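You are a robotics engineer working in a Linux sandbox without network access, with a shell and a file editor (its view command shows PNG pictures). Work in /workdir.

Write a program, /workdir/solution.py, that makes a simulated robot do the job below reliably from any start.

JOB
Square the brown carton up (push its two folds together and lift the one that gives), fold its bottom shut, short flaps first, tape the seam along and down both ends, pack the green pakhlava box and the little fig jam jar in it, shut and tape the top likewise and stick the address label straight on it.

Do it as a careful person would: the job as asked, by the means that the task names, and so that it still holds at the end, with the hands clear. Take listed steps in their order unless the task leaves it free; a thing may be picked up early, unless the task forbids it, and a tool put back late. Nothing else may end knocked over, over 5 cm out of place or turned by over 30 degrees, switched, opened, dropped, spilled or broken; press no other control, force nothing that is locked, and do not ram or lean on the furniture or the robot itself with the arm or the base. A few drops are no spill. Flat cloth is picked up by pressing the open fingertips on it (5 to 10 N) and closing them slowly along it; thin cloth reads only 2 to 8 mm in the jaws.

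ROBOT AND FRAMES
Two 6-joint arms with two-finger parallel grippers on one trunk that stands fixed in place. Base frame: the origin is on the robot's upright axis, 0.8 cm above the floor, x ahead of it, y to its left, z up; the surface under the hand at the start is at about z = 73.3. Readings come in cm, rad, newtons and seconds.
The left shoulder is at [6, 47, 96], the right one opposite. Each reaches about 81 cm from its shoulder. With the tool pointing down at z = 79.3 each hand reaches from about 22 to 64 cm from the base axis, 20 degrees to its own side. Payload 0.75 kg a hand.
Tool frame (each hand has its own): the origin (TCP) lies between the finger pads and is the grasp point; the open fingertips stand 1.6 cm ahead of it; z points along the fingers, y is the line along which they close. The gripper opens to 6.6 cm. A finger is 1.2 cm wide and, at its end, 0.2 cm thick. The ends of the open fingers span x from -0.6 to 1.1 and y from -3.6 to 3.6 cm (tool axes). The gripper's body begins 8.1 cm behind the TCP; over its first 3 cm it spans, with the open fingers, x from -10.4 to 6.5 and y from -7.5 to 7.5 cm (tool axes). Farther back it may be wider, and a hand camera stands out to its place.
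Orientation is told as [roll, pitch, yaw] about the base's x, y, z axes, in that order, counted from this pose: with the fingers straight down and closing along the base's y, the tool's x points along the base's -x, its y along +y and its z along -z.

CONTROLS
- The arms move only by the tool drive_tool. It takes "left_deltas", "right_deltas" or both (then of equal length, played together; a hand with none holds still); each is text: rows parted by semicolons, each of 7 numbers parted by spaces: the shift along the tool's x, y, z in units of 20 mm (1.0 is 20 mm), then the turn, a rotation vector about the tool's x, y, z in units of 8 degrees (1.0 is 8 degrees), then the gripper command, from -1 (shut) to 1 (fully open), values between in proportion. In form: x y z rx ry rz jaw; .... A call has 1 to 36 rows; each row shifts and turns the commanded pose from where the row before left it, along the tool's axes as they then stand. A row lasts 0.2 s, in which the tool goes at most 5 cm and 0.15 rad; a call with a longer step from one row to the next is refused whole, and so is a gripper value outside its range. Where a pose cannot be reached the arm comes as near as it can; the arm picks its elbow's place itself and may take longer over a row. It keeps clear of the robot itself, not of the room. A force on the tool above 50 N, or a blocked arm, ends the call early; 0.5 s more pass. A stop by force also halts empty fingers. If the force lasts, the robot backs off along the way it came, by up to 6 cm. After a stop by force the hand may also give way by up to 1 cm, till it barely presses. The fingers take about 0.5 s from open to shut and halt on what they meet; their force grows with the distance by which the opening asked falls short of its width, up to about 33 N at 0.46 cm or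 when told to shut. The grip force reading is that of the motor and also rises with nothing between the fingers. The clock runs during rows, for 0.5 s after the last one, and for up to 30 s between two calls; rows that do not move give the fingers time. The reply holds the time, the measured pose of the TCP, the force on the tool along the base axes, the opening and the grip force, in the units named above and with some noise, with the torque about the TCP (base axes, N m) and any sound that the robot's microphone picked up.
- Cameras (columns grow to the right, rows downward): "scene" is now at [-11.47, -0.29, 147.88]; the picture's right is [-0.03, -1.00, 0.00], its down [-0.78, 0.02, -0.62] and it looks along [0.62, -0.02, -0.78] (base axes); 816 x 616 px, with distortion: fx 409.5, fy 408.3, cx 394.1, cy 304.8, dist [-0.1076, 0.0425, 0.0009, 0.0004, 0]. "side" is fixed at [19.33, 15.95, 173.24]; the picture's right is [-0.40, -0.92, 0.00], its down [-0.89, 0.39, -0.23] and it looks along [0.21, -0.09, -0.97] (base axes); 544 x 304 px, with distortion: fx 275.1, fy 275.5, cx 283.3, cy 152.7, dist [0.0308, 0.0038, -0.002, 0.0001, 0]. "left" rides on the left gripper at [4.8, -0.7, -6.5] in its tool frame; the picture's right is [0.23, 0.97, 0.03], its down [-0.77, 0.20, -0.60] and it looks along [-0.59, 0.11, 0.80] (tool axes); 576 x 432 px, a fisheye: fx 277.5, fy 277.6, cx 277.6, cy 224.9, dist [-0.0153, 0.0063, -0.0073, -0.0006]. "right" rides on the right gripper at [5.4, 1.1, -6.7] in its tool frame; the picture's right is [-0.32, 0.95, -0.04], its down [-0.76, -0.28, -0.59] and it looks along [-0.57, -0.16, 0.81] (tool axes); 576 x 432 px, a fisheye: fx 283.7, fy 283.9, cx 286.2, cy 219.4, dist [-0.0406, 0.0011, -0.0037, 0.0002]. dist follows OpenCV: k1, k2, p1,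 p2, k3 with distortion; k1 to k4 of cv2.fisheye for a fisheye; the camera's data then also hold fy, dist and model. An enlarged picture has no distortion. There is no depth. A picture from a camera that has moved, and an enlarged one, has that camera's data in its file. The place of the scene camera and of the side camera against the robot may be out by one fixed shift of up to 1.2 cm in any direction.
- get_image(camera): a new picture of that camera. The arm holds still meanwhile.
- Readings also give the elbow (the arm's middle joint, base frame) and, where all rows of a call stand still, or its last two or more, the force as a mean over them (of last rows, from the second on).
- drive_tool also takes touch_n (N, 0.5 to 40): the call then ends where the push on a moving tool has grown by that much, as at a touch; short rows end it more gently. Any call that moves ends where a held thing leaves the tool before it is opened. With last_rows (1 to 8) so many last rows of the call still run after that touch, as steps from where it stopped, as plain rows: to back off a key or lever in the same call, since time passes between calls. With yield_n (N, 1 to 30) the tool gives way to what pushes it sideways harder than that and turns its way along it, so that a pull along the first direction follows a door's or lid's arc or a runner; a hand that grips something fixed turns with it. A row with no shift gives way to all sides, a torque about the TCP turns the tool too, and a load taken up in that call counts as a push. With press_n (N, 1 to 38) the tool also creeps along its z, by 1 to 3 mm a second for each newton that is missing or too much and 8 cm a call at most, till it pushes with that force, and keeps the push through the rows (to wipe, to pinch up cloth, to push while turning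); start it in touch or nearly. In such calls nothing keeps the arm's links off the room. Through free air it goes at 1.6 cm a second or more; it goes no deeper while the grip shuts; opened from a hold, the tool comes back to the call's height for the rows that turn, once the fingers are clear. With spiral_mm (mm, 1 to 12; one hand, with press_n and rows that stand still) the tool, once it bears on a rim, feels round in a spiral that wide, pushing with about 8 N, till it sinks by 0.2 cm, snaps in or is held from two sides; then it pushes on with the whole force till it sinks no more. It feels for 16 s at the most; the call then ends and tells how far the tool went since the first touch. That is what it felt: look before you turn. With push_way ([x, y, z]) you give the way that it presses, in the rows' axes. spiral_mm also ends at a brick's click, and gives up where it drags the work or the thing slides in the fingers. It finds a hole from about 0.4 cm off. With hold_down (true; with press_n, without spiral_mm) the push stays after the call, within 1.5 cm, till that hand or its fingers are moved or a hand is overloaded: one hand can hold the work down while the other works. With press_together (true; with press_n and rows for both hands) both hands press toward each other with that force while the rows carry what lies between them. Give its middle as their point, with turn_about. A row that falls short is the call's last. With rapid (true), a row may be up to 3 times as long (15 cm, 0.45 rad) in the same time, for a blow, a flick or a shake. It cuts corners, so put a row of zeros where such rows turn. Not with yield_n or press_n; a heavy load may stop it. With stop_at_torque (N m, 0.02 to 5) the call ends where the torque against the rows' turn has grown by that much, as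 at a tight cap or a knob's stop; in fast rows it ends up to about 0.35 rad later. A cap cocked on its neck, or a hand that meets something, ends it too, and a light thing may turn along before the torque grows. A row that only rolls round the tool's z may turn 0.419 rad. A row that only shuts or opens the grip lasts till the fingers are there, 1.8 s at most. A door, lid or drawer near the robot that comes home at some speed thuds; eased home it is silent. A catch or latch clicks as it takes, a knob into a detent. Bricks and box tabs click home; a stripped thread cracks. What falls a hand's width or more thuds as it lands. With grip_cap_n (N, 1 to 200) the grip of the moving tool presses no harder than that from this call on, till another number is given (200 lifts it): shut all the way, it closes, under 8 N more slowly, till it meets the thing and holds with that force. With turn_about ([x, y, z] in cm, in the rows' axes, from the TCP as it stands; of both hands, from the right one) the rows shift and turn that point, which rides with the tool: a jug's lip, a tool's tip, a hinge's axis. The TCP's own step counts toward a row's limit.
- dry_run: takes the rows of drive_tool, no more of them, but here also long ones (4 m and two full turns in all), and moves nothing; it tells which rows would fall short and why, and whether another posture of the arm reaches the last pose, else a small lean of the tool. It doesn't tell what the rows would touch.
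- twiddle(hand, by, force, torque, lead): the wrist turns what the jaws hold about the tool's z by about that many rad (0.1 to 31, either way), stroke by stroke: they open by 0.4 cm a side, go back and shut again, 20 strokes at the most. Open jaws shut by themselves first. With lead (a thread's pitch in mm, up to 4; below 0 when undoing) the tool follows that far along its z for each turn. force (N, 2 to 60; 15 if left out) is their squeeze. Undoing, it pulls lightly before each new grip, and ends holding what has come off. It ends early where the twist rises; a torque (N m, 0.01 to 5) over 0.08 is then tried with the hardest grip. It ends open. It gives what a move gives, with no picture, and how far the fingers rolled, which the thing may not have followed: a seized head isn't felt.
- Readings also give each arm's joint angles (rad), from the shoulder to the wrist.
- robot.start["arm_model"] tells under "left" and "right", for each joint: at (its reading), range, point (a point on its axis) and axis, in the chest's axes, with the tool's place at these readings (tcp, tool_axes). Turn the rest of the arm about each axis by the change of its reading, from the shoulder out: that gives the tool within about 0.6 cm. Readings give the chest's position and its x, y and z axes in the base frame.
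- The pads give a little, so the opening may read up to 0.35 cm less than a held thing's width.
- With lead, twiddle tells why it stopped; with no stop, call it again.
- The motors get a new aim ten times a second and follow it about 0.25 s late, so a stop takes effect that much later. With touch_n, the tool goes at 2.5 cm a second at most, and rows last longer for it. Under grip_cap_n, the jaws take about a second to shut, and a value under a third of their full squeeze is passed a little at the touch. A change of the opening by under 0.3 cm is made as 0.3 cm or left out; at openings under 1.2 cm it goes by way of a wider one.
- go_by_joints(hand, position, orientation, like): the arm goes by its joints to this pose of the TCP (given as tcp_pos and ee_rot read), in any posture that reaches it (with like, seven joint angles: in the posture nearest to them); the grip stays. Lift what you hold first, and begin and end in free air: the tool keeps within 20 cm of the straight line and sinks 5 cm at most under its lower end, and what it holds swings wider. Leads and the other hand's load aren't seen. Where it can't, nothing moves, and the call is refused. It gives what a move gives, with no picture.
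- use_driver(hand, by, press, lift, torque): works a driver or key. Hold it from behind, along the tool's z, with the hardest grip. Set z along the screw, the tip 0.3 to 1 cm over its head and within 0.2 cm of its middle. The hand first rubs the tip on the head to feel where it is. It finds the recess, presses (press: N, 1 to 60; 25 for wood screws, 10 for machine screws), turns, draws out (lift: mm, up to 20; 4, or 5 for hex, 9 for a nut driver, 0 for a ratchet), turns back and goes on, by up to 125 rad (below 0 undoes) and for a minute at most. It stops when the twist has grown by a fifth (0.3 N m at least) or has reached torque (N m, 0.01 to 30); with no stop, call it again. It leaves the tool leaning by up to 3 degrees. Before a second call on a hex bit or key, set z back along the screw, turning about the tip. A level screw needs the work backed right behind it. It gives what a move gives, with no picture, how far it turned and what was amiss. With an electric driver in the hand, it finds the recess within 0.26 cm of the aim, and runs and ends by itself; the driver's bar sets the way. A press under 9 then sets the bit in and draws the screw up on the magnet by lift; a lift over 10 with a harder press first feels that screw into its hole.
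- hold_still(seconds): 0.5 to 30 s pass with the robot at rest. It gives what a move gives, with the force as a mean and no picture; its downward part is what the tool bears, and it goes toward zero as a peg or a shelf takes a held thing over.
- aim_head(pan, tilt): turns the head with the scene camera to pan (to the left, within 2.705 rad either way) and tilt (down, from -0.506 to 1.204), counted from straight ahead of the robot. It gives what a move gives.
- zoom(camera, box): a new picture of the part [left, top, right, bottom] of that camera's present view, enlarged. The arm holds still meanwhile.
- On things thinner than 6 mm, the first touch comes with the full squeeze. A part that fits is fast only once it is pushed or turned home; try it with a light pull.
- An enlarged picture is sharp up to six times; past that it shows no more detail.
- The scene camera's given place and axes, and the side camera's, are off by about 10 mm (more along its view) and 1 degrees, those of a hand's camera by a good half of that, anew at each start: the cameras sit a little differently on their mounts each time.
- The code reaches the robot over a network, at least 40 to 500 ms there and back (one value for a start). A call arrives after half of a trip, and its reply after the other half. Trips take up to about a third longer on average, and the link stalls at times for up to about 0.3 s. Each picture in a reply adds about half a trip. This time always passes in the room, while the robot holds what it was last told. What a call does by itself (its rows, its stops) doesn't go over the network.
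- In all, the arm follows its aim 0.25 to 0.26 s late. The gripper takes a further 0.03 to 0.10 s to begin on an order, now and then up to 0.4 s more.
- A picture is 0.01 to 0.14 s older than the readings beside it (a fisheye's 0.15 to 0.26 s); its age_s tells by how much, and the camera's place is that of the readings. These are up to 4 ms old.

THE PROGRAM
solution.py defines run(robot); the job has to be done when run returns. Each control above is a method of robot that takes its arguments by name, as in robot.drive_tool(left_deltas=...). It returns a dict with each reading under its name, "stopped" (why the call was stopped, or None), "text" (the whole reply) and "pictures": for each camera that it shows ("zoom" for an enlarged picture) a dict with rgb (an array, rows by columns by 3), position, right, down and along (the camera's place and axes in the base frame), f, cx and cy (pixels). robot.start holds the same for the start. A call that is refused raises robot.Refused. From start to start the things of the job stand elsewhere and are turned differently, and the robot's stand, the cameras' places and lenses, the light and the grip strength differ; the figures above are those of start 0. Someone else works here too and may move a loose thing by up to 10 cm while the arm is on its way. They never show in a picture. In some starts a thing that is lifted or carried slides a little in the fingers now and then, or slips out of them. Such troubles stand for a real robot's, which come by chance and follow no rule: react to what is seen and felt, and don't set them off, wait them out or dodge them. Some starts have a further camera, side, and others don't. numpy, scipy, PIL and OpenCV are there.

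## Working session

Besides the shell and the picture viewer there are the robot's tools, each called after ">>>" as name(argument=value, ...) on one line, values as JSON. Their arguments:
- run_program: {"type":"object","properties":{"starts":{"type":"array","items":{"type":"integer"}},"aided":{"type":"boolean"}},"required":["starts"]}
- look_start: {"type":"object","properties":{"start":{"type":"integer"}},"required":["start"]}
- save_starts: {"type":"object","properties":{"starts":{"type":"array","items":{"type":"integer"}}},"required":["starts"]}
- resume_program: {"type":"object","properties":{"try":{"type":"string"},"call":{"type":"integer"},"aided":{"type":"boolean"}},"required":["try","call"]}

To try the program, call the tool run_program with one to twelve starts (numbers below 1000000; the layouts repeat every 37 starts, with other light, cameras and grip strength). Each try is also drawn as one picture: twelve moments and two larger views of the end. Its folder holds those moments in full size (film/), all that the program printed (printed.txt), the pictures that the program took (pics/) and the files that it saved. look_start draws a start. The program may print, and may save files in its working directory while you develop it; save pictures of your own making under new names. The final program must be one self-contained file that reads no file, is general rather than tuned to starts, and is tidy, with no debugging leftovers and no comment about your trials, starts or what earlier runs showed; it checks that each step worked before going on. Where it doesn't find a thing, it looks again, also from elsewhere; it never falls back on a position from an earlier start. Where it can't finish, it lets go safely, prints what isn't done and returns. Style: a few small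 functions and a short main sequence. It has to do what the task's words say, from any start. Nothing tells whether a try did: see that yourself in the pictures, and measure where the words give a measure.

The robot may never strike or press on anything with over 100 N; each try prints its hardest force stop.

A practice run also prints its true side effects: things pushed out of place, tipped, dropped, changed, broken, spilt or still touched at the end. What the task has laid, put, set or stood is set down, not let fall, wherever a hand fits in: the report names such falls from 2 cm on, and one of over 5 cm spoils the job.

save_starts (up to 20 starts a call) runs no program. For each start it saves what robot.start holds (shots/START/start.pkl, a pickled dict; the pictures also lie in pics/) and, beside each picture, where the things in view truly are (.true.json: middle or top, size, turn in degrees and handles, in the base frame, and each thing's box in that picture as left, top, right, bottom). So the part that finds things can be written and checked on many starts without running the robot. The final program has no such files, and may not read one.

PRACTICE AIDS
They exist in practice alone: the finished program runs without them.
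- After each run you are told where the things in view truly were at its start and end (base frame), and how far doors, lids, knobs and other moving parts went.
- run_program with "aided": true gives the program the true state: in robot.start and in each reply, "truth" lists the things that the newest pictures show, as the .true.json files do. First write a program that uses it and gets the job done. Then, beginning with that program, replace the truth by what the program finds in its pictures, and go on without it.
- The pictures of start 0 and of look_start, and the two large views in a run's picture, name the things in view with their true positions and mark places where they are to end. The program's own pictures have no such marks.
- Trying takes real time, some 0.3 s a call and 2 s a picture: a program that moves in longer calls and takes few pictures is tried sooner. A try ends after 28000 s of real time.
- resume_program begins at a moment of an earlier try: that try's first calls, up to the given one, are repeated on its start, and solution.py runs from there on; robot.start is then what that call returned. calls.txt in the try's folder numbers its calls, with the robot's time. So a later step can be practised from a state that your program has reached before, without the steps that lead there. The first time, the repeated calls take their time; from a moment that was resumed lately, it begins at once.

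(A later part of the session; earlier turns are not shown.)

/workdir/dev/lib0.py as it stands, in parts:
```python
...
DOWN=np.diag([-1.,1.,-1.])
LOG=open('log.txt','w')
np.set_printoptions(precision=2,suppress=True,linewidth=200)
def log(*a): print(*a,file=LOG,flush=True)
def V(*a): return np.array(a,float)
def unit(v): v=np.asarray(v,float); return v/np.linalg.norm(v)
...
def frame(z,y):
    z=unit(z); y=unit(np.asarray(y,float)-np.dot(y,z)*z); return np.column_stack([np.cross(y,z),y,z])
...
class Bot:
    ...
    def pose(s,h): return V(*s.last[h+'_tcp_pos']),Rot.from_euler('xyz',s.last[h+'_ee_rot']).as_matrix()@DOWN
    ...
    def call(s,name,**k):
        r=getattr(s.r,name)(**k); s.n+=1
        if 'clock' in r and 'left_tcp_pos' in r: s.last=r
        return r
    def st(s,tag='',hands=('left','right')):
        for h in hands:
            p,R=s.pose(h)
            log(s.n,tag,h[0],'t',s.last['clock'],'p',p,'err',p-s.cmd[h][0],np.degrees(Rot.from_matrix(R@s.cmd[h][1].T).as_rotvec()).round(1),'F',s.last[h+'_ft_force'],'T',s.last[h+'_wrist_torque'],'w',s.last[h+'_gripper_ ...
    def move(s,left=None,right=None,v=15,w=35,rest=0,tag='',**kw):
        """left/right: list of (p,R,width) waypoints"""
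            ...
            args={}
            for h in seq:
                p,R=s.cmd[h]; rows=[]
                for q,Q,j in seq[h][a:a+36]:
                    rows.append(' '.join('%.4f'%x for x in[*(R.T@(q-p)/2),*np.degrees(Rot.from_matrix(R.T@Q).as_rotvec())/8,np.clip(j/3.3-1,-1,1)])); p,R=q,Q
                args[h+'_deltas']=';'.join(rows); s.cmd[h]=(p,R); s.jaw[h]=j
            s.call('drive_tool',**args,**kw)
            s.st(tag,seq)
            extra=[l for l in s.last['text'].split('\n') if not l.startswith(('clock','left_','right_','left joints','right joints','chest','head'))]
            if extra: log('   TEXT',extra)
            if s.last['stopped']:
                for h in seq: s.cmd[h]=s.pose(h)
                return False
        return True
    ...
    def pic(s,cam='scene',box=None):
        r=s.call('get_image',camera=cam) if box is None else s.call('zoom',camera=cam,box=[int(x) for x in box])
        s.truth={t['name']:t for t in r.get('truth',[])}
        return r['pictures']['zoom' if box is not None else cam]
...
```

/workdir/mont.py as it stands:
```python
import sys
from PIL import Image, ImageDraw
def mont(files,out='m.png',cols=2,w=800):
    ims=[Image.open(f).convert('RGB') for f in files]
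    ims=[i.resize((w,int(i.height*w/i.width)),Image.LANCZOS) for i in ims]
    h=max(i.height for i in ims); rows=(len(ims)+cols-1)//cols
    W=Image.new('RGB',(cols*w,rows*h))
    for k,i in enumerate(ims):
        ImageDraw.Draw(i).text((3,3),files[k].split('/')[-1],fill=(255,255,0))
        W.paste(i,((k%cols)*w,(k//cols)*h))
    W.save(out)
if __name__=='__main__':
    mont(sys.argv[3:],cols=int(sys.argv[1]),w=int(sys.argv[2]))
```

>>> run_program(starts=[0], aided=true)

```text
start 0: the program ran to its end; ended at 9 s after 7 calls; force stops 0; side effects: none; picture: runs/005_start0/film.png
truly, at the start (base frame, cm): brown carton middle [44.0, -7.0, 73.4], turned -80.0 degrees; green pakhlava box middle [37.1, 32.1, 75.0], turned 0.0 degrees; brown carton inside top [39.6, -7.8, 81.1], turned -80.0 degrees; little fig jam jar middle [39.6, 20.7, 75.6], turned -108.0 degrees; address label middle [54.5, 27.6, 80.8], turned -91.0 degrees; label feeder middle [57.1, 27.6, 77.0], turned -91.0 degrees; brown carton left bottom flap middle [35.0, -5.0, 74.1], turned to 0.0 degrees (shut 90.0, open 0.0); brown carton front bottom flap middle [35.2, -8.6, 73.4], turned to 0.0 degrees (shut 90.0, open 0.0); brown carton left wall middle [43.4, -3.6, 74.1], turned to 2.0 degrees (shut 90.0, open 0.0); brown carton back bottom flap middle [37.8, -23.3, 74.3], turned to 0.0 degrees (shut 90.0, open 0.0); brown carton back wall middle [46.6, -21.8, 74.3], turned to 178.0 degrees (shut 90.0, open 0.0); brown carton left top flap middle [51.8, -2.1, 74.1], turned to 0.0 degrees (shut 90.0, open 0.0); brown carton front top flap middle [52.7, -5.5, 73.4], turned to 0.0 degrees (shut 90.0, open 0.0); brown carton back top flap middle [55.3, -20.3, 74.3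], turned to 0.0 degrees (shut 90.0, open 0.0); red tape gun middle [48.4, -41.6, 76.1], turned 11.0 degrees
truly, at the end (base frame, cm): brown carton middle [44.0, -7.0, 73.4], turned -80.0 degrees; green pakhlava box middle [37.1, 32.1, 75.0], turned 0.0 degrees; brown carton inside top [39.6, -7.8, 81.1], turned -80.0 degrees; little fig jam jar middle [39.6, 20.7, 75.6], turned -108.0 degrees; address label middle [54.5, 27.6, 80.8], turned -91.0 degrees; brown carton left wall middle [43.4, -3.6, 74.1], turned to 2.0 degrees (shut 90.0, open 0.0); red tape gun middle [48.4, -41.6, 76.1], turned 11.0 degrees; brown carton left bottom flap middle [35.0, -5.0, 74.1], turned to 0.0 degrees (shut 90.0, open 0.0); brown carton right wall middle [47.2, -25.3, 73.7], turned to 2.0 degrees (shut 90.0, open 0.0); brown carton left top flap middle [51.8, -2.1, 74.1], turned to 0.0 degrees (shut 90.0, open 0.0); brown carton back wall middle [46.6, -21.8, 74.3], turned to 178.0 degrees (shut 90.0, open 0.0); brown carton right bottom flap middle [38.8, -26.7, 73.7], turned to -0.0 degrees (shut 90.0, open 0.0); brown carton right top flap middle [55.5, -23.8, 73.7], turned to -0.0 degrees (shut 90.0, open 0.0); brown carton front bottom flap middle [35.2, -8.6, 73.4], turned to 0.0 degrees (shut 90.0, open 0.0); brown carton front top flap middle [52.7, -5.5, 73.4], turned to 0.0 degrees (shut 90.0, open 0.0); brown carton back bottom flap middle [37.8, -23.3, 74.3], turned to 0.0 degrees (shut 90.0, open 0.0)
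truly, parts that move: brown carton left bottom flap turns from 90 (shut) to 0 (open) degrees: 0 at the start, 0 to 0 on the way, 0 at the end; brown carton front bottom flap turns from 90 (shut) to 0 (open) degrees: 0 at the start, 0 to 0 on the way, 0 at the end; brown carton left wall turns from 90 (shut) to 0 (open) degrees: 2 at the start, 2 to 2 on the way, 2 at the end; brown carton back bottom flap turns from 90 (shut) to 0 (open) degrees: 0 at the start, 0 to 0 on the way, 0 at the end; brown carton back wall turns from 90 (shut) to 0 (open) degrees: 178 at the start, 178 to 178 on the way, 178 at the end; brown carton left top flap turns from 90 (shut) to 0 (open) degrees: 0 at the start, 0 to 0 on the way, 0 at the end; brown carton front top flap turns from 90 (shut) to 0 (open) degrees: 0 at the start, 0 to 0 on the way, 0 at the end; brown carton back top flap turns from 90 (shut) to 0 (open) degrees: 0 at the start, 0 to 0 on the way, 0 at the end
```

```bash
cd /workdir; cat > last.sh <<'EOF'
#!/bin/bash
# last.sh cols width [pattern]
cd /workdir; d=$(ls -d runs/* | tail -1); echo $d; cat $d/log.txt | cut -c1-${CUT:-190} | tail -${N:-60}; python3 mont.py ${1:-3} ${2:-500} $(ls $d/pics/*.png | grep -v /000_ | grep -E "${3:-.}")
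EOF
chmod +x last.sh; ./last.sh
```

```text
runs/005_start0
(array([ 0.67,  0.68,  1.78,  1.5 ,  0.49, -2.05]), np.float64(0.45298751361022294)) (array([-0.08,  0.78,  1.61,  0.91,  1.22, -0.79]), np.float64(0.3450751694915005)) (array([-0.08,  0.78,
1  l t 3.8 p [41.36  8.26 86.36] err [-0.01  0.36  0.03] [ 0.3 -0.2  0.4] F [-6.6, 4.5, 3.0] T [0.14, -0.21, 0.13] w 4.9 0.0 
1  r t 3.8 p [ 48.73 -33.69  96.65] err [ 0.02  0.   -0.11] [ 0.4  0.4 -0.3] F [-8.1, -0.2, 0.2] T [-0.21, -0.12, -0.14] w 6.6 0.1 
3  l t 6.3 p [41.75  6.81 75.4 ] err [0.13 0.31 0.44] [ 0.2 -0.3  0.1] F [-11.7, 14.8, 16.9] T [0.38, 0.36, -0.29] w 4.99 3.3 
3  r t 6.3 p [ 48.81 -33.1   85.37] err [0.19 0.1  0.61] [ 0.6 -0.2 -0.1] F [-0.1, -0.7, 3.4] T [0.03, 0.19, 0.23] w 6.6 0.0 
```

View /workdir/m.png

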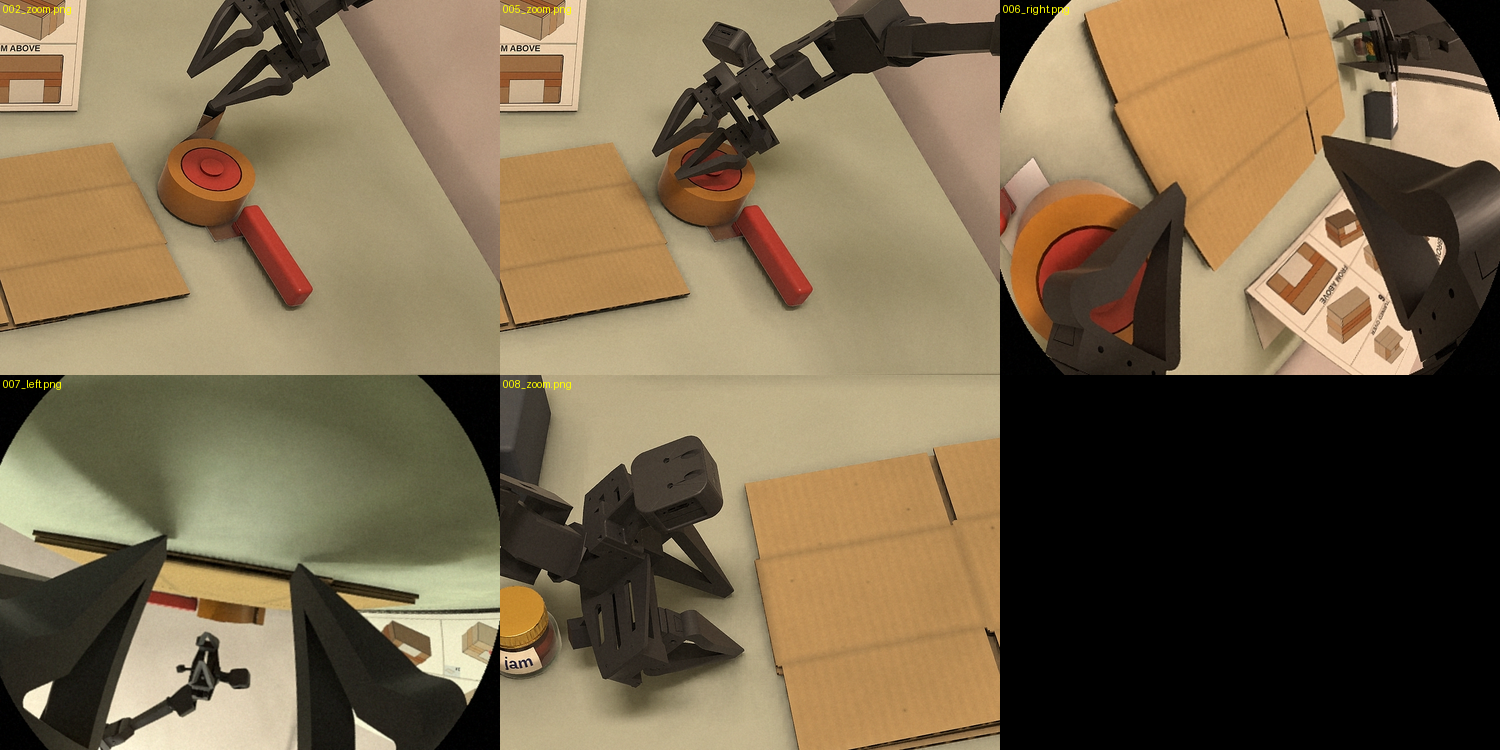

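```bash
cd /workdir; python3 - <<'EOF'
s=open('/workdir/dev/lib0.py').read()
s+='''    def ang(s,tag=''):
        c=s.truth.get('brown carton',{})
        log('  TRUTH',tag,c.get('centre'),c.get('yaw'),c.get('tilt'),{''.join(w[0] for w in n.split()[2:]):t['now'] for n,t in s.truth.items() if 'now' in t})
def tip(R,p,y=0,x=0,z=1.6): return p-R@V(x,y,z)
def sn(d): return np.sin(np.radians(d))
def cs(d): return np.cos(np.radians(d))
'''
open('/workdir/dev/lib0.py','w').write(s)
EOF
cat > dev/e2.py <<'EOF'
def run(robot):
    b=Bot(robot); T={t['name']:t for t in robot.start['truth']}
    c=T['brown carton']; a=np.radians(c['yaw']); u=V(np.cos(a),np.sin(a),0); f=np.cross(Z,u); zt=c['foot_top_z'][0]
    o=V(*c['centre'][:2],zt)-11*u
    P=lambda s,t,z:o+s*u+t*f+z*Z
    RL=frame(u*cs(45)-Z*sn(45),f)
    RR=lambda e:frame(-u*cs(e)-Z*sn(e),Z)
    rp=lambda s,z,e:(tip(RR(e),P(s,0,z),-3.3),RR(e),6.6)
    b.call('aim_head',pan=-0.2,tilt=0.9)
    def see(tag): b.pic('scene',[270,200,530,395]); b.ang(tag)
    b.move(left=(tip(RL,P(-3,0,12)),RL,5),right=rp(39,15,65))
    b.move(left=(tip(RL,P(-1,0,0.3),x=.6),),right=rp(38.5,0,65))
    see('down')
    b.move(right=rp(36.3,0.2,65),v=3); see('push')
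    def arc(a0,a1):
        return [rp(21.5+15*cs(a)-0.3,0.4+15*sn(a)-min(1.2,a/20),65-min(a,60)/2.5) for a in np.linspace(a0,a1,6)[1:]]
    b.move(right=arc(2,20),v=3); see('20')
    b.move(right=arc(20,60),v=5); see('60')
    b.move(right=arc(60,90),v=5); see('90')
    b.move(right=arc(90,70),v=5); see('70')
    b.move(right=arc(70,45),v=5); see('45')
    b.move(right=arc(45,20),v=5); see('20')
    b.move(right=arc(20,110),v=7); see('110')
    b.move(right=arc(110,80),v=5); see('80')
    b.move(right=arc(80,50),v=5); see('50')
    b.call('hold_still',seconds=20); see('wait')
EOF
cat dev/lib0.py dev/e2.py > solution.py
```

```text
(no output)
```

>>> run_program(starts=[3], aided=true)

```text
start 3: the program ran to its end; ended at 56 s after 26 calls; force stops 0; side effects: pc carton right is still touched; picture: runs/006_start3/film.png
truly, at the start (base frame, cm): brown carton middle [39.1, -11.7, 74.3], turned -72.0 degrees; green pakhlava box middle [34.1, 31.5, 75.9], turned -30.0 degrees; brown carton inside top [34.8, -13.1, 82.0], turned -72.0 degrees; little fig jam jar middle [32.5, 20.8, 76.7], turned -97.0 degrees; address label middle [51.8, 21.5, 81.7], turned -56.0 degrees; brown carton left bottom flap middle [29.9, -10.9, 75.0], turned to 0.0 degrees (shut 90.0, open 0.0); brown carton left wall middle [38.0, -8.4, 75.0], turned to 2.0 degrees (shut 90.0, open 0.0); brown carton front bottom flap middle [30.6, -14.4, 74.3], turned to 0.0 degrees (shut 90.0, open 0.0); brown carton left top flap middle [46.1, -5.8, 75.0], turned to 0.0 degrees (shut 90.0, open 0.0); brown carton front top flap middle [47.5, -9.0, 74.3], turned to 0.0 degrees (shut 90.0, open 0.0); brown carton back bottom flap middle [35.2, -28.7, 75.2], turned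 to 0.0 degrees (shut 90.0, open 0.0); brown carton back wall middle [43.6, -26.0, 75.2], turned to 178.0 degrees (shut 90.0, open 0.0); label feeder middle [54.0, 22.9, 77.9], turned -56.0 degrees; brown carton back top flap middle [52.1, -23.3, 75.2], turned to 0.0 degrees (shut 90.0, open 0.0)
truly, at the end (base frame, cm): brown carton middle [38.9, -10.1, 78.3], turned -72.0 degrees; green pakhlava box middle [34.1, 31.5, 75.9], turned -30.0 degrees; brown carton inside top [33.8, -8.9, 85.4], turned -72.0 degrees; little fig jam jar middle [32.5, 20.8, 76.7], turned -97.0 degrees; address label middle [51.8, 21.5, 81.7], turned -56.0 degrees; brown carton right wall middle [44.2, -26.5, 85.2], turned to 2.0 degrees (shut 90.0, open 0.0); brown carton back wall middle [43.1, -23.1, 84.5], turned to 178.0 degrees (shut 90.0, open 0.0); brown carton left wall middle [37.8, -6.8, 77.6], turned to 2.0 degrees (shut 90.0, open 0.0); brown carton right bottom flap middle [36.1, -29.1, 85.2], turned to -0.0 degrees (shut 90.0, open 0.0); brown carton right top flap middle [52.3, -23.9, 85.2], turned to -0.0 degrees (shut 90.0, open 0.0); brown carton back bottom flap middle [34.6, -25.9, 84.5], turned to 0.0 degrees (shut 90.0, open 0.0); brown carton left top flap middle [45.9, -4.2, 77.6], turned to 0.0 degrees (shut 90.0, open 0.0); brown carton back top flap middle [51.6, -20.4, 84.5], turned to 0.0 degrees (shut 90.0, open 0.0); brown carton left bottom flap middle [29.7, -9.4, 77.6], turned to 0.0 degrees (shut 90.0, open 0.0); brown carton front top flap middle [47.4, -7.4, 78.3], turned to -0.0 degrees (shut 90.0, open 0.0); brown carton front bottom flap middle [30.5, -12.9, 78.3], turned to -0.0 degrees (shut 90.0, open 0.0)
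truly, parts that move: brown carton left bottom flap turns from 90 (shut) to 0 (open) degrees: 0 at the start, 0 to 0 on the way, 0 at the end; brown carton left wall turns from 90 (shut) to 0 (open) degrees: 2 at the start, 2 to 2 on the way, 2 at the end; brown carton front bottom flap turns from 90 (shut) to 0 (open) degrees: 0 at the start, 0 to 0 on the way, -0 at the end; brown carton left top flap turns from 90 (shut) to 0 (open) degrees: 0 at the start, 0 to 0 on the way, 0 at the end; brown carton front top flap turns from 90 (shut) to 0 (open) degrees: 0 at the start, 0 to 0 on the way, -0 at the end; brown carton back bottom flap turns from 90 (shut) to 0 (open) degrees: 0 at the start, 0 to 0 on the way, 0 at the end; brown carton back wall turns from 90 (shut) to 0 (open) degrees: 178 at the start, 178 to 178 on the way, 178 at the end; brown carton back top flap turns from 90 (shut) to 0 (open) degrees: 0 at the start, 0 to 0 on the way, 0 at the end
```

```bash
cd /workdir; ./last.sh 4 400
```

```text
runs/006_start3
2  l t 4.5 p [34.52  2.32 87.99] err [ 0.1  -0.37  0.66] [-0.5 -0.5 -0.3] F [0.8, -0.5, 3.0] T [0.05, 0.06, -0.16] w 4.98 0.0 
2  r t 4.5 p [ 46.79 -35.86  92.07] err [-0.25  0.27  0.03] [0.5 0.2 0.2] F [-1.9, -1.3, 1.5] T [-0.07, 0.16, 0.1] w 6.59 0.2 
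3  l t 6.2 p [35.17  0.64 76.29] err [-0.    0.25  0.23] [ 0.3 -0.2 -0.1] F [-2.8, 5.0, 4.5] T [0.14, -0.05, 0.06] w 4.98 0.0 
3  r t 6.2 p [ 46.96 -34.86  77.55] err [0.08 0.79 0.51] [ 0.8 -0.5  0.2] F [-2.3, 0.9, 4.2] T [-0.15, 0.05, 0.12] w 6.57 0.0 
  TRUTH down [39.1, -11.7, 74.3] -72.0 0 {'bw': 178.0, 'lw': 2.0, 'ltf': 0.0, 'btf': 0.0, 'lbf': 0.0, 'bbf': 0.0, 'ftf': 0.0, 'fbf': 0.0}
5  r t 7.7 p [ 46.24 -33.39  77.05] err [ 0.04  0.17 -0.19] [ 0.6  0.1 -0. ] F [6.4, -0.3, -1.5] T [-0.03, 0.21, 0.18] w 6.59 0.1 
  TRUTH push [38.9, -10.9, 74.3] -73.0 0 {'bw': 178.0, 'lw': 2.0, 'ltf': 0.0, 'btf': 0.0, 'lbf': 0.0, 'bbf': 0.0, 'ftf': 0.0, 'fbf': 0.0}
7  r t 10.5 p [ 45.62 -33.39  80.85] err [-0.4  -0.39 -1.02] [ 0.   1.3 -0.1] F [1.1, -2.0, -6.5] T [-0.25, -0.24, 0.04] w 6.59 0.1 
  TRUTH 20 [38.7, -10.6, 75.4] -74.0 6 {'lw': 2.0, 'bw': 178.0, 'ltf': 0.0, 'lbf': 0.0, 'btf': 0.0, 'bbf': 0.0, 'ftf': 0.0, 'fbf': 0.0}
9  r t 13.8 p [ 44.27 -27.75  89.19] err [-0.   -0.13 -0.74] [ 0.2  0.8 -0.1] F [6.3, 0.9, -5.1] T [-0.15, -0.17, -0.03] w 6.59 0.1 
  TRUTH 60 [38.6, -9.9, 78.5] -73.0 23 {'bw': 178.0, 'lw': 2.0, 'btf': 0.0, 'ltf': 0.0, 'bbf': 0.0, 'lbf': 0.0, 'ftf': 0.0, 'fbf': 0.0}
11  r t 16.4 p [ 43.22 -22.22  91.83] err [ 1.26 -1.73 -0.11] [ 0.1 -0.5 -1.7] F [10.1, -6.3, 1.7] T [-0.15, -0.03, 0.28] w 6.59 0.0 
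  TRUTH 90 [38.5, -9.2, 80.0] -72.0 31 {'bw': 178.0, 'lw': 2.0, 'btf': 0.0, 'bbf': 0.0, 'ltf': 0.0, 'lbf': 0.0, 'ftf': 0.0, 'fbf': 0.0}
13  r t 19.1 p [ 43.39 -25.17  91.19] err [-0.15  0.2   0.15] [ 0.5  0.1 -0. ] F [-6.0, -0.7, 1.3] T [0.04, -0.12, -0.25] w 6.59 0.1 
  TRUTH 70 [38.5, -9.6, 79.4] -73.0 28 {'bw': 178.0, 'lw': 2.0, 'btf': 0.0, 'bbf': 0.0, 'ltf': 0.0, 'lbf': 0.0, 'ftf': 0.0, 'fbf': 0.0}
15  r t 21.7 p [ 44.85 -29.95  87.7 ] err [-0.27  0.28  0.27] [1.  0.5 0.2] F [-5.7, 0.4, 1.1] T [0.14, 0.21, 0.08] w 6.59 0.1 
  TRUTH 45 [38.8, -10.3, 77.9] -73.0 19 {'bw': 178.0, 'lw': 2.0, 'ltf': 0.0, 'btf': 0.0, 'bbf': 0.0, 'lbf': 0.0, 'ftf': -0.0, 'fbf': 0.0}
17  r t 24.4 p [ 46.28 -32.83  82.28] err [0.26 0.17 0.41] [ 1.  -0.4 -0.1] F [1.6, 0.0, 1.4] T [0.17, 0.15, 0.04] w 6.59 0.0 
  TRUTH 20 [39.1, -10.8, 76.0] -72.0 9 {'lw': 2.0, 'bw': 178.0, 'ltf': 0.0, 'lbf': 0.0, 'btf': 0.0, 'bbf': 0.0, 'ftf': -0.0, 'fbf': 0.0}
19  r t 29.3 p [ 44.89 -21.98  91.79] err [ 4.52 -6.37  0.75] [-0.3 -2.6 -6.8] F [-1.9, 0.0, -1.0] T [0.06, -0.12, -0.2] w 6.59 0.0 stopped in row 20 (right hand): the arm was blocked (hand 
   TEXT ['stops so far: 1', 'stopped in row 20 (right hand): the arm was blocked (hand on something outside); the commanded pose is now the measured one']
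  TRUTH 110 [38.9, -9.0, 80.0] -70.0 31 {'bw': 178.0, 'lw': 2.0, 'btf': 0.0, 'bbf': 0.0, 'ltf': 0.0, 'lbf': 0.0, 'ftf': -0.0, 'fbf': 0.0}
21  r t 32.9 p [ 42.64 -22.81  91.99] err [-0.12  0.16  0.28] [ 0.  -0.2  0.2] F [-4.8, -0.7, 1.0] T [0.08, -0.13, -0.18] w 6.59 0.1 
   TEXT ['stops so far: 1']
  TRUTH 80 [38.6, -9.2, 79.9] -72.0 31 {'bw': 178.0, 'lw': 2.0, 'bbf': 0.0, 'btf': 0.0, 'ltf': 0.0, 'lbf': 0.0, 'ftf': -0.0, 'fbf': 0.0}
23  r t 35.6 p [ 44.66 -29.08  88.63] err [-0.2   0.35  0.27] [ 0.3 -0.   0.5] F [-3.3, -1.0, 1.6] T [0.17, 0.16, 0.08] w 6.59 0.0 
   TEXT ['stops so far: 1']
  TRUTH 50 [38.9, -10.1, 78.3] -72.0 21 {'bw': 178.0, 'lw': 2.0, 'bbf': 0.0, 'ltf': 0.0, 'btf': 0.0, 'lbf': 0.0, 'ftf': -0.0, 'fbf': 0.0}
  TRUTH wait [38.9, -10.1, 78.3] -72.0 21 {'bw': 178.0, 'lw': 2.0, 'bbf': 0.0, 'ltf': 0.0, 'btf': 0.0, 'lbf': 0.0, 'ftf': -0.0, 'fbf': -0.0}
```

View /workdir/m.png

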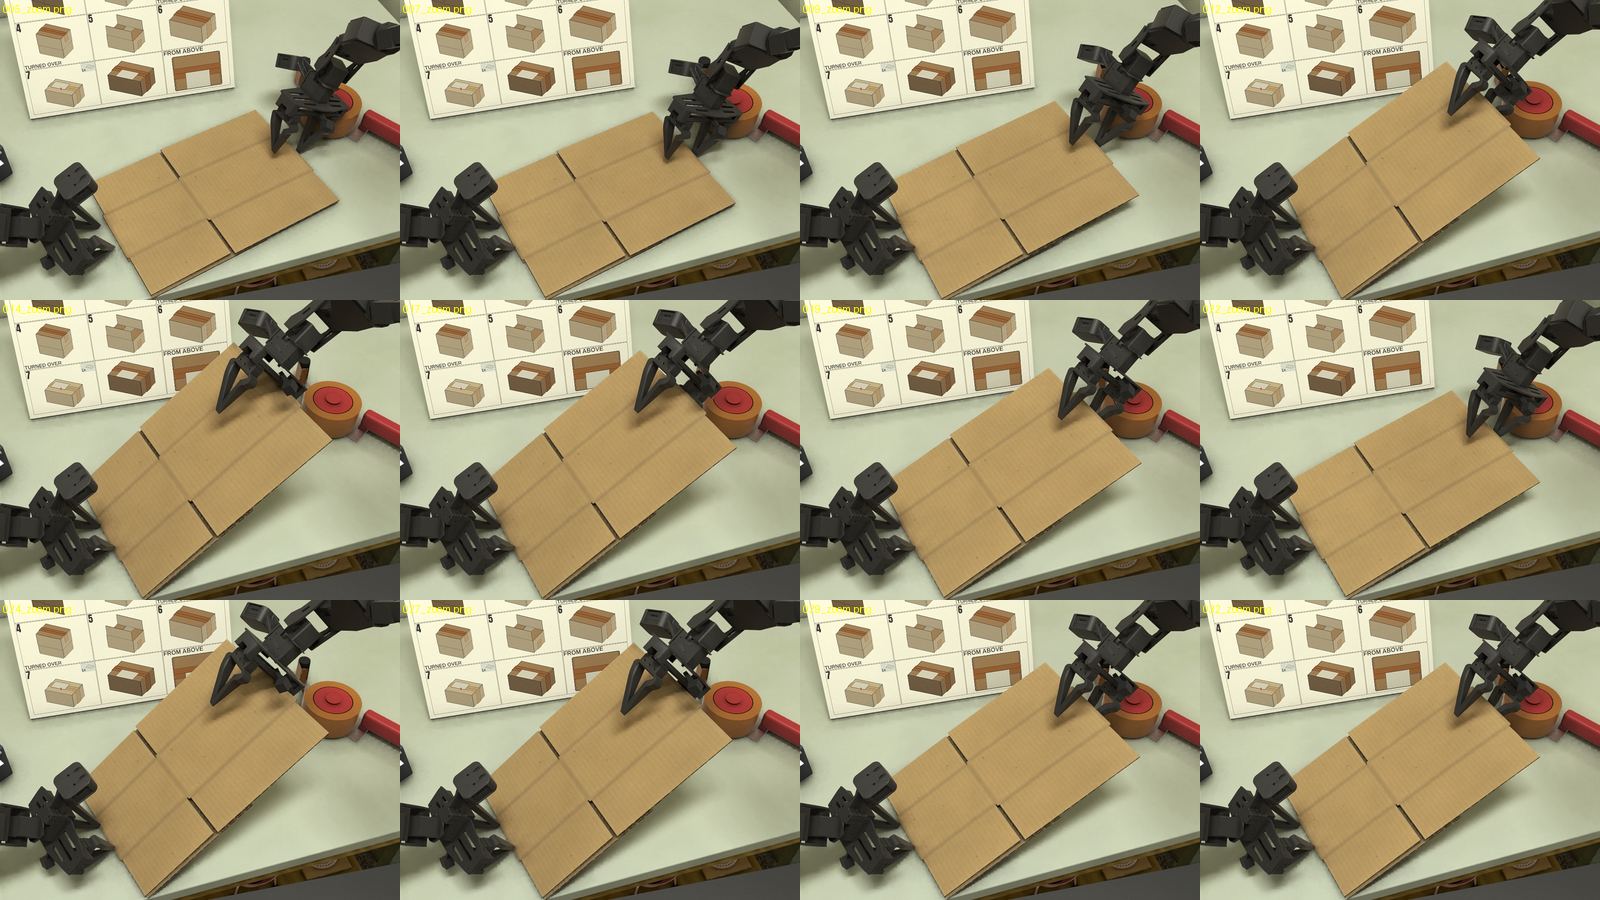

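```bash
cd /workdir; python3 - <<'EOF'
s=open('/workdir/dev/lib0.py').read()
s=s.replace("log(s.n,tag,h[0],'t',s.last['clock'],'p',p,'err',p-s.cmd[h][0],np.degrees(Rot.from_matrix(R@s.cmd[h][1].T).as_rotvec()).round(1),'F',s.last[h+'_ft_force'],'T',s.last[h+'_wrist_torque'],'w',s.last[h+'_gripper_width'],s.last[h+'_grasp_force'],s.last['stopped'] or '')",
"log(s.n,tag,h[0],'p',F(p),'e',F(p-s.cmd[h][0]),'F',F(s.last[h+'_ft_force'],0),'w',s.last[h+'_gripper_width'])")
s=s.replace("def V(*a)","def F(v,n=1): return ','.join('%.*f'%(n,x) for x in v) if v is not None else '-'\ndef V(*a)")
s=s.replace("log('  TRUTH',tag,c.get('centre'),c.get('yaw'),c.get('tilt'),{''.join(w[0] for w in n.split()[2:]):t['now'] for n,t in s.truth.items() if 'now' in t})",
"log(' ',s.n,'TRUTH',tag,F(c.get('centre')),c.get('yaw'),c.get('tilt'),' '.join(sorted(''.join(w[0] for w in n.split()[2:4])[::-1]+'=%d'%t['now'] for n,t in s.truth.items() if t.get('now'))))")
s=s.replace("'chest','head'))","'chest','head','stops so'))")
open('/workdir/dev/lib0.py','w').write(s)
s=open('/workdir/dev/e2.py').read()
s=s[:s.index("    b.move(left=(tip(RL,P(-3")]
s+='''    b.move(left=(tip(RL,P(-3,0,12)),RL,5),right=rp(39,15,72))
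    b.move(left=(tip(RL,P(-0.5,0,0.1),x=.6),),right=rp(38.5,-0.3,72))
    for s in (36,35.5,35,34.5,34,33.5,33):
        b.move(right=rp(s,0.2,72),v=3); b.st('',['left']); see('push')
    for z in (1,2,3,5,7):
        b.move(right=rp(s,z,72),v=3); b.st('',['left']); see('lift')
'''
open('/workdir/dev/e2.py','w').write(s)
EOF
cat dev/lib0.py dev/e2.py > solution.py
```

```text
(no output)
```

>>> run_program(starts=[3], aided=true)

```text
start 3: the program ran to its end; ended at 19 s after 27 calls; force stops 0; side effects: pc carton right is still touched; pc carton left is still touched; picture: runs/007_start3/film.png
truly, at the start (base frame, cm): brown carton middle [39.1, -11.7, 74.3], turned -72.0 degrees; green pakhlava box middle [34.1, 31.5, 75.9], turned -30.0 degrees; brown carton inside top [34.8, -13.1, 82.0], turned -72.0 degrees; little fig jam jar middle [32.5, 20.8, 76.7], turned -97.0 degrees; address label middle [51.8, 21.5, 81.7], turned -56.0 degrees; brown carton left bottom flap middle [29.9, -10.9, 75.0], turned to 0.0 degrees (shut 90.0, open 0.0); brown carton left wall middle [38.0, -8.4, 75.0], turned to 2.0 degrees (shut 90.0, open 0.0); brown carton front bottom flap middle [30.6, -14.4, 74.3], turned to 0.0 degrees (shut 90.0, open 0.0); brown carton left top flap middle [46.1, -5.8, 75.0], turned to 0.0 degrees (shut 90.0, open 0.0); brown carton front top flap middle [47.5, -9.0, 74.3], turned to 0.0 degrees (shut 90.0, open 0.0); brown carton back bottom flap middle [35.2, -28.7, 75.2], turned to 0.0 degrees (shut 90.0, open 0.0); brown carton back wall middle [43.6, -26.0, 75.2], turned to 178.0 degrees (shut 90.0, open 0.0); label feeder middle [54.0, 22.9, 77.9], turned -56.0 degrees; brown carton back top flap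 middle [52.1, -23.3, 75.2], turned to 0.0 degrees (shut 90.0, open 0.0)
truly, at the end (base frame, cm): brown carton middle [38.9, -11.1, 76.2], turned -73.0 degrees; green pakhlava box middle [34.1, 31.5, 75.9], turned -30.0 degrees; brown carton inside top [34.2, -11.1, 83.8], turned -73.0 degrees; little fig jam jar middle [32.5, 20.8, 76.7], turned -97.0 degrees; address label middle [51.8, 21.5, 81.7], turned -56.0 degrees; brown carton left wall middle [37.8, -7.7, 76.2], turned to 2.0 degrees (shut 90.0, open 0.0); brown carton back wall middle [43.1, -25.1, 79.7], turned to 178.0 degrees (shut 90.0, open 0.0); brown carton left top flap middle [46.0, -5.2, 76.2], turned to 0.0 degrees (shut 90.0, open 0.0); brown carton back top flap middle [51.6, -22.5, 79.7], turned to 0.0 degrees (shut 90.0, open 0.0); brown carton left bottom flap middle [29.7, -10.1, 76.2], turned to 0.0 degrees (shut 90.0, open 0.0); brown carton back bottom flap middle [34.5, -27.6, 79.7], turned to 0.0 degrees (shut 90.0, open 0.0); brown carton front top flap middle [47.4, -8.5, 76.2], turned to 0.0 degrees (shut 90.0, open 0.0); brown carton front bottom flap middle [30.3, -13.6, 76.2], turned to 0.0 degrees (shut 90.0, open 0.0); red tape gun middle [52.0, -48.6, 77.1], turned 36.0 degrees; label feeder middle [54.0, 22.9, 77.9], turned -56.0 degrees; carton leaflet middle [76.1, -9.2, 87.4], turned -89.0 degrees
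truly, parts that move: brown carton left bottom flap turns from 90 (shut) to 0 (open) degrees: 0 at the start, 0 to 0 on the way, 0 at the end; brown carton left wall turns from 90 (shut) to 0 (open) degrees: 2 at the start, 2 to 2 on the way, 2 at the end; brown carton front bottom flap turns from 90 (shut) to 0 (open) degrees: 0 at the start, 0 to 0 on the way, 0 at the end; brown carton left top flap turns from 90 (shut) to 0 (open) degrees: 0 at the start, 0 to 0 on the way, 0 at the end; brown carton front top flap turns from 90 (shut) to 0 (open) degrees: 0 at the start, 0 to 0 on the way, 0 at the end; brown carton back bottom flap turns from 90 (shut) to 0 (open) degrees: 0 at the start, 0 to 0 on the way, 0 at the end; brown carton back wall turns from 90 (shut) to 0 (open) degrees: 178 at the start, 178 to 178 on the way, 178 at the end; brown carton back top flap turns from 90 (shut) to 0 (open) degrees: 0 at the start, 0 to 0 on the way, 0 at the end
```

```bash
cd /workdir; ./last.sh 4 300
```

```text
runs/007_start3
2  l p 34.5,2.4,88.0 e 0.1,-0.3,0.6 F 1,-0,3 w 4.98
2  r p 46.7,-35.7,91.7 e -0.3,0.1,-0.0 F -8,-2,-1 w 6.59
3  l p 35.4,0.2,76.2 e 0.1,0.3,0.3 F -5,8,8 w 4.96
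3  r p 47.0,-34.8,76.9 e 0.2,0.5,0.4 F -0,0,3 w 6.59
4  r p 46.4,-33.7,76.7 e 0.4,-0.8,-0.2 F 9,-4,-0 w 6.59
4  l p 35.5,0.1,76.2 e 0.1,0.2,0.3 F -5,8,8 w 4.96
  5 TRUTH push 39.1,-11.6,74.3 -72.0 0 wb=178 wl=2
6  r p 46.2,-33.3,76.7 e 0.4,-0.8,-0.2 F 8,-3,-1 w 6.59
6  l p 35.5,0.1,76.2 e 0.1,0.2,0.3 F -4,9,8 w 4.96
  7 TRUTH push 39.0,-11.2,74.3 -73.0 0 wb=178 wl=2
8  r p 46.2,-33.3,76.7 e 0.6,-1.3,-0.2 F 11,-4,-2 w 6.59
8  l p 35.5,0.1,76.2 e 0.1,0.2,0.3 F -5,9,9 w 4.96
  9 TRUTH push 39.0,-11.2,74.3 -73.0 0 wb=178 wl=2
10  r p 46.2,-33.2,76.7 e 0.7,-1.7,-0.2 F 10,-5,-0 w 6.59
10  l p 35.5,0.1,76.2 e 0.1,0.2,0.3 F -5,9,8 w 4.96
  11 TRUTH push 39.0,-11.2,74.3 -73.0 0 wb=178 wl=2
12  r p 46.3,-33.2,76.7 e 0.9,-2.2,-0.3 F 6,-9,2 w 6.59
12  l p 35.5,0.1,76.2 e 0.1,0.2,0.3 F -5,10,9 w 4.96
  13 TRUTH push 39.0,-11.2,74.3 -73.0 0 wb=178 wl=2
14  r p 46.3,-33.2,76.7 e 1.1,-2.6,-0.3 F 5,-11,2 w 6.59
14  l p 35.5,0.1,76.2 e 0.1,0.2,0.3 F -5,10,10 w 4.96
  15 TRUTH push 39.0,-11.1,74.3 -73.0 0 wb=178 wl=2
16  r p 46.3,-33.2,76.7 e 1.2,-3.1,-0.3 F 9,-11,1 w 6.59
16  l p 35.5,0.1,76.2 e 0.2,0.2,0.3 F -6,12,9 w 4.98
  17 TRUTH push 39.0,-11.1,74.3 -73.0 0 wb=178 wl=2
18  r p 46.3,-33.2,76.9 e 1.2,-3.1,-0.9 F 9,-11,-8 w 6.59
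18  l p 35.5,0.1,76.2 e 0.2,0.2,0.3 F -8,12,10 w 4.98
  19 TRUTH lift 39.0,-11.1,74.4 -73.0 0 wb=178 wl=2
20  r p 46.3,-33.2,77.9 e 1.2,-3.1,-0.8 F 10,-10,-5 w 6.59
20  l p 35.5,0.1,76.2 e 0.2,0.2,0.3 F -7,12,11 w 5.0
  21 TRUTH lift 39.0,-11.1,74.7 -73.0 2 wb=178 wl=2
22  r p 46.2,-33.1,78.9 e 1.1,-3.0,-0.8 F 7,-11,-5 w 6.59
22  l p 35.5,0.2,76.2 e 0.2,0.3,0.3 F -7,13,11 w 5.0
  23 TRUTH lift 38.9,-11.1,75.0 -73.0 3 wb=178 wl=2
24  r p 46.0,-33.0,80.8 e 0.9,-2.9,-0.9 F 4,-10,-5 w 6.59
24  l p 35.5,0.2,76.2 e 0.2,0.3,0.3 F -6,13,11 w 5.0
  25 TRUTH lift 38.9,-11.1,75.6 -73.0 6 wb=178 wl=2
26  r p 45.8,-32.8,83.0 e 0.7,-2.6,-0.8 F 3,-9,-3 w 6.59
26  l p 35.5,0.2,76.2 e 0.2,0.3,0.3 F -7,12,12 w 5.0
  27 TRUTH lift 38.9,-11.1,76.2 -73.0 10 wb=178 wl=2
```

```bash
cd /workdir; python3 - <<'EOF'
s=open('/workdir/dev/lib0.py').read()
s=s.replace("            p,R=s.pose(h)\n            log(","            p,R=s.pose(h); pickle.dump((s.n,tag,h,s.cmd[h],{k:v for k,v in s.last.items() if k.startswith(h)}),REC); REC.flush()\n            log(")
s=s.replace("LOG=open('log.txt','w')","LOG=open('log.txt','w'); REC=open('rec.pkl','wb')")
open('/workdir/dev/lib0.py','w').write(s)
s=open('/workdir/dev/e2.py').read()
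s=s[:s.index("    RL=frame")]
s+='''    RL=frame(u*cs(72)-Z*sn(72),f); RR=frame(-u*cs(72)-Z*sn(72),-f)
    b.call('aim_head',pan=-0.2,tilt=0.9)
    def see(tag): b.pic('scene',[270,200,530,395]); b.ang(tag)
    rp=lambda s,z:(tip(RR,P(s,0,z),x=-.5),RR,4)
    lp=lambda s,z:(tip(RL,P(s,0,z),x=-.5),RL,4)
    b.move(left=lp(-3,12),right=rp(39,15))
    b.move(left=lp(-1,0.1),right=rp(38.5,0.1))
    b.pic('right',[190,100,410,265]); b.pic('left',[170,100,390,265])
    b.move(left=lp(0.5,0.3),right=rp(36,0.4),v=3); see('touch')
    for n in (10,15,20,25,30,36):
        b.move(left=(None,),right=(None,),rest=15,press_n=n,press_together=True); see(n)
'''
open('/workdir/dev/e2.py','w').write(s)
EOF
cat dev/lib0.py dev/e2.py > solution.py
```

```text
(no output)
```

>>> run_program(starts=[3], aided=true)

```text
start 3: the program ran to its end; ended at 24 s after 19 calls; force stops 4, the hardest at 50 N; side effects: pc carton is still touched; pc carton left is still touched; pc carton back is still touched; picture: runs/008_start3/film.png
truly, at the start (base frame, cm): brown carton middle [39.1, -11.7, 74.3], turned -72.0 degrees; green pakhlava box middle [34.1, 31.5, 75.9], turned -30.0 degrees; brown carton inside top [34.8, -13.1, 82.0], turned -72.0 degrees; little fig jam jar middle [32.5, 20.8, 76.7], turned -97.0 degrees; address label middle [51.8, 21.5, 81.7], turned -56.0 degrees; brown carton left bottom flap middle [29.9, -10.9, 75.0], turned to 0.0 degrees (shut 90.0, open 0.0); brown carton left wall middle [38.0, -8.4, 75.0], turned to 2.0 degrees (shut 90.0, open 0.0); brown carton front bottom flap middle [30.6, -14.4, 74.3], turned to 0.0 degrees (shut 90.0, open 0.0); brown carton left top flap middle [46.1, -5.8, 75.0], turned to 0.0 degrees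 (shut 90.0, open 0.0); brown carton front top flap middle [47.5, -9.0, 74.3], turned to 0.0 degrees (shut 90.0, open 0.0); brown carton back bottom flap middle [35.2, -28.7, 75.2], turned to 0.0 degrees (shut 90.0, open 0.0); brown carton back wall middle [43.6, -26.0, 75.2], turned to 178.0 degrees (shut 90.0, open 0.0); label feeder middle [54.0, 22.9, 77.9], turned -56.0 degrees; brown carton back top flap middle [52.1, -23.3, 75.2], turned to 0.0 degrees (shut 90.0, open 0.0)
truly, at the end (base frame, cm): brown carton middle [41.4, -14.2, 74.3], turned -75.0 degrees; green pakhlava box middle [34.1, 31.5, 75.9], turned -30.0 degrees; brown carton inside top [37.1, -15.4, 82.0], turned -75.0 degrees; little fig jam jar middle [32.5, 20.8, 76.7], turned -97.0 degrees; address label middle [51.8, 21.5, 81.7], turned -56.0 degrees; brown carton left wall middle [40.5, -10.8, 75.0], turned to 2.0 degrees (shut 90.0, open 0.0); brown carton right wall middle [46.4, -32.1, 74.6], turned to 2.0 degrees (shut 90.0, open 0.0); red tape gun middle [52.4, -50.2, 77.1], turned 34.0 degrees; brown carton left top flap middle [48.7, -8.6, 75.0], turned to 0.0 degrees (shut 90.0, open 0.0); brown carton right top flap middle [54.5, -29.8, 74.6], turned to -0.0 degrees (shut 90.0, open 0.0); brown carton back wall middle [45.4, -28.7, 75.2], turned to 178.0 degrees (shut 90.0, open 0.0); brown carton left bottom flap middle [32.3, -13.1, 75.0], turned to 0.0 degrees (shut 90.0, open 0.0); brown carton right bottom flap middle [38.2, -34.3, 74.6], turned to -0.0 degrees (shut 90.0, open 0.0); brown carton front top flap middle [50.0, -11.9, 74.3], turned to 0.0 degrees (shut 90.0, open 0.0); brown carton back top flap middle [54.0, -26.3, 75.2], turned to 0.0 degrees (shut 90.0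, open 0.0); brown carton front bottom flap middle [32.9, -16.6, 74.3], turned to 0.0 degrees (shut 90.0, open 0.0)
truly, parts that move: brown carton left bottom flap turns from 90 (shut) to 0 (open) degrees: 0 at the start, 0 to 0 on the way, 0 at the end; brown carton left wall turns from 90 (shut) to 0 (open) degrees: 2 at the start, 2 to 2 on the way, 2 at the end; brown carton front bottom flap turns from 90 (shut) to 0 (open) degrees: 0 at the start, 0 to 0 on the way, 0 at the end; brown carton left top flap turns from 90 (shut) to 0 (open) degrees: 0 at the start, 0 to 0 on the way, 0 at the end; brown carton front top flap turns from 90 (shut) to 0 (open) degrees: 0 at the start, 0 to 0 on the way, 0 at the end; brown carton back bottom flap turns from 90 (shut) to 0 (open) degrees: 0 at the start, 0 to 0 on the way, 0 at the end; brown carton back wall turns from 90 (shut) to 0 (open) degrees: 178 at the start, 178 to 178 on the way, 178 at the end; brown carton back top flap turns from 90 (shut) to 0 (open) degrees: 0 at the start, 0 to 0 on the way, 0 at the end
```

```bash
cd /workdir; CUT=300 ./last.sh 4 450
```

```text
runs/008_start3
2  l p 34.4,2.8,87.7 e -0.1,0.2,0.1 F -5,8,1 w 3.9
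2  r p 47.7,-38.9,90.6 e -0.4,0.4,-0.0 F -8,-1,0 w 3.9
3  l p 35.1,0.9,76.1 e 0.1,0.2,0.4 F -6,11,6 w 3.9
3  r p 48.1,-38.3,76.1 e 0.2,0.5,0.5 F -1,1,6 w 3.88
6  l p 35.7,-0.7,76.1 e 0.1,0.1,0.3 F -6,9,3 w 3.9
6  r p 47.9,-37.7,75.9 e 0.8,-1.3,-0.1 F 11,-5,2 w 3.91
  7 TRUTH touch 39.1,-11.9,74.4 -72.0 0 wb=178 wl=2
8  l p 35.8,-0.9,76.1 e 0.3,-0.1,0.2 F -13,22,11 w 3.86
8  r p 47.9,-37.6,75.9 e 0.8,-1.2,-0.1 F 8,-7,0 w 3.91
  9 TRUTH 10 39.2,-12.1,74.3 -72.0 0 wb=178 wl=2
10  l p 35.9,-0.9,76.1 e 0.4,-0.2,0.2 F -13,24,18 w 3.84
10  r p 47.9,-37.6,75.8 e 0.8,-1.2,-0.1 F 9,-9,1 w 3.91
  11 TRUTH 15 39.3,-12.1,74.3 -72.0 0 wb=178 wl=2
12  l p 35.9,-1.0,76.1 e 0.4,-0.2,0.2 F 2,-4,4 w 3.88
12  r p 47.9,-37.7,75.9 e 0.7,-1.3,-0.1 F -1,-1,3 w 3.86
   TEXT ['stopped in row 4 (left hand): the force on the tool passed its limit at 50 N (the readings are from after the stop); the commanded pose is now the measured one']
  13 TRUTH 20 39.3,-12.2,74.3 -72.0 0 wb=178 wl=2
14  l p 36.5,-1.3,76.1 e 0.6,-0.3,0.0 F 4,-7,4 w 4.05
14  r p 48.1,-38.0,75.8 e 0.2,-0.4,-0.0 F -0,-0,4 w 3.91
   TEXT ['stopped in row 6 (left hand): the force on the tool passed its limit at 50 N (the readings are from after the stop); the commanded pose is now the measured one']
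  15 TRUTH 25 39.6,-12.5,74.3 -72.0 0 wb=178 wl=2
16  l p 37.5,-2.2,76.0 e 0.9,-0.9,-0.0 F 8,-10,3 w 4.05
16  r p 48.5,-38.9,76.0 e 0.4,-0.9,0.1 F 0,-0,1 w 3.91
   TEXT ['stopped in row 7 (left hand): the force on the tool passed its limit at 50 N (the readings are from after the stop); the commanded pose is now the measured one']
  17 TRUTH 30 40.4,-13.3,74.3 -73.0 0 wb=178 wl=2
18  l p 38.9,-3.1,76.1 e 1.4,-0.9,0.1 F 10,-15,2 w 4.05
18  r p 48.9,-40.0,76.0 e 0.4,-1.1,0.1 F -2,-1,1 w 3.9
   TEXT ['stopped in row 7 (left hand): the force on the tool passed its limit at 50 N (the readings are from after the stop); the commanded pose is now the measured one']
  19 TRUTH 36 41.4,-14.2,74.3 -75.0 0 wb=178 wl=2
```

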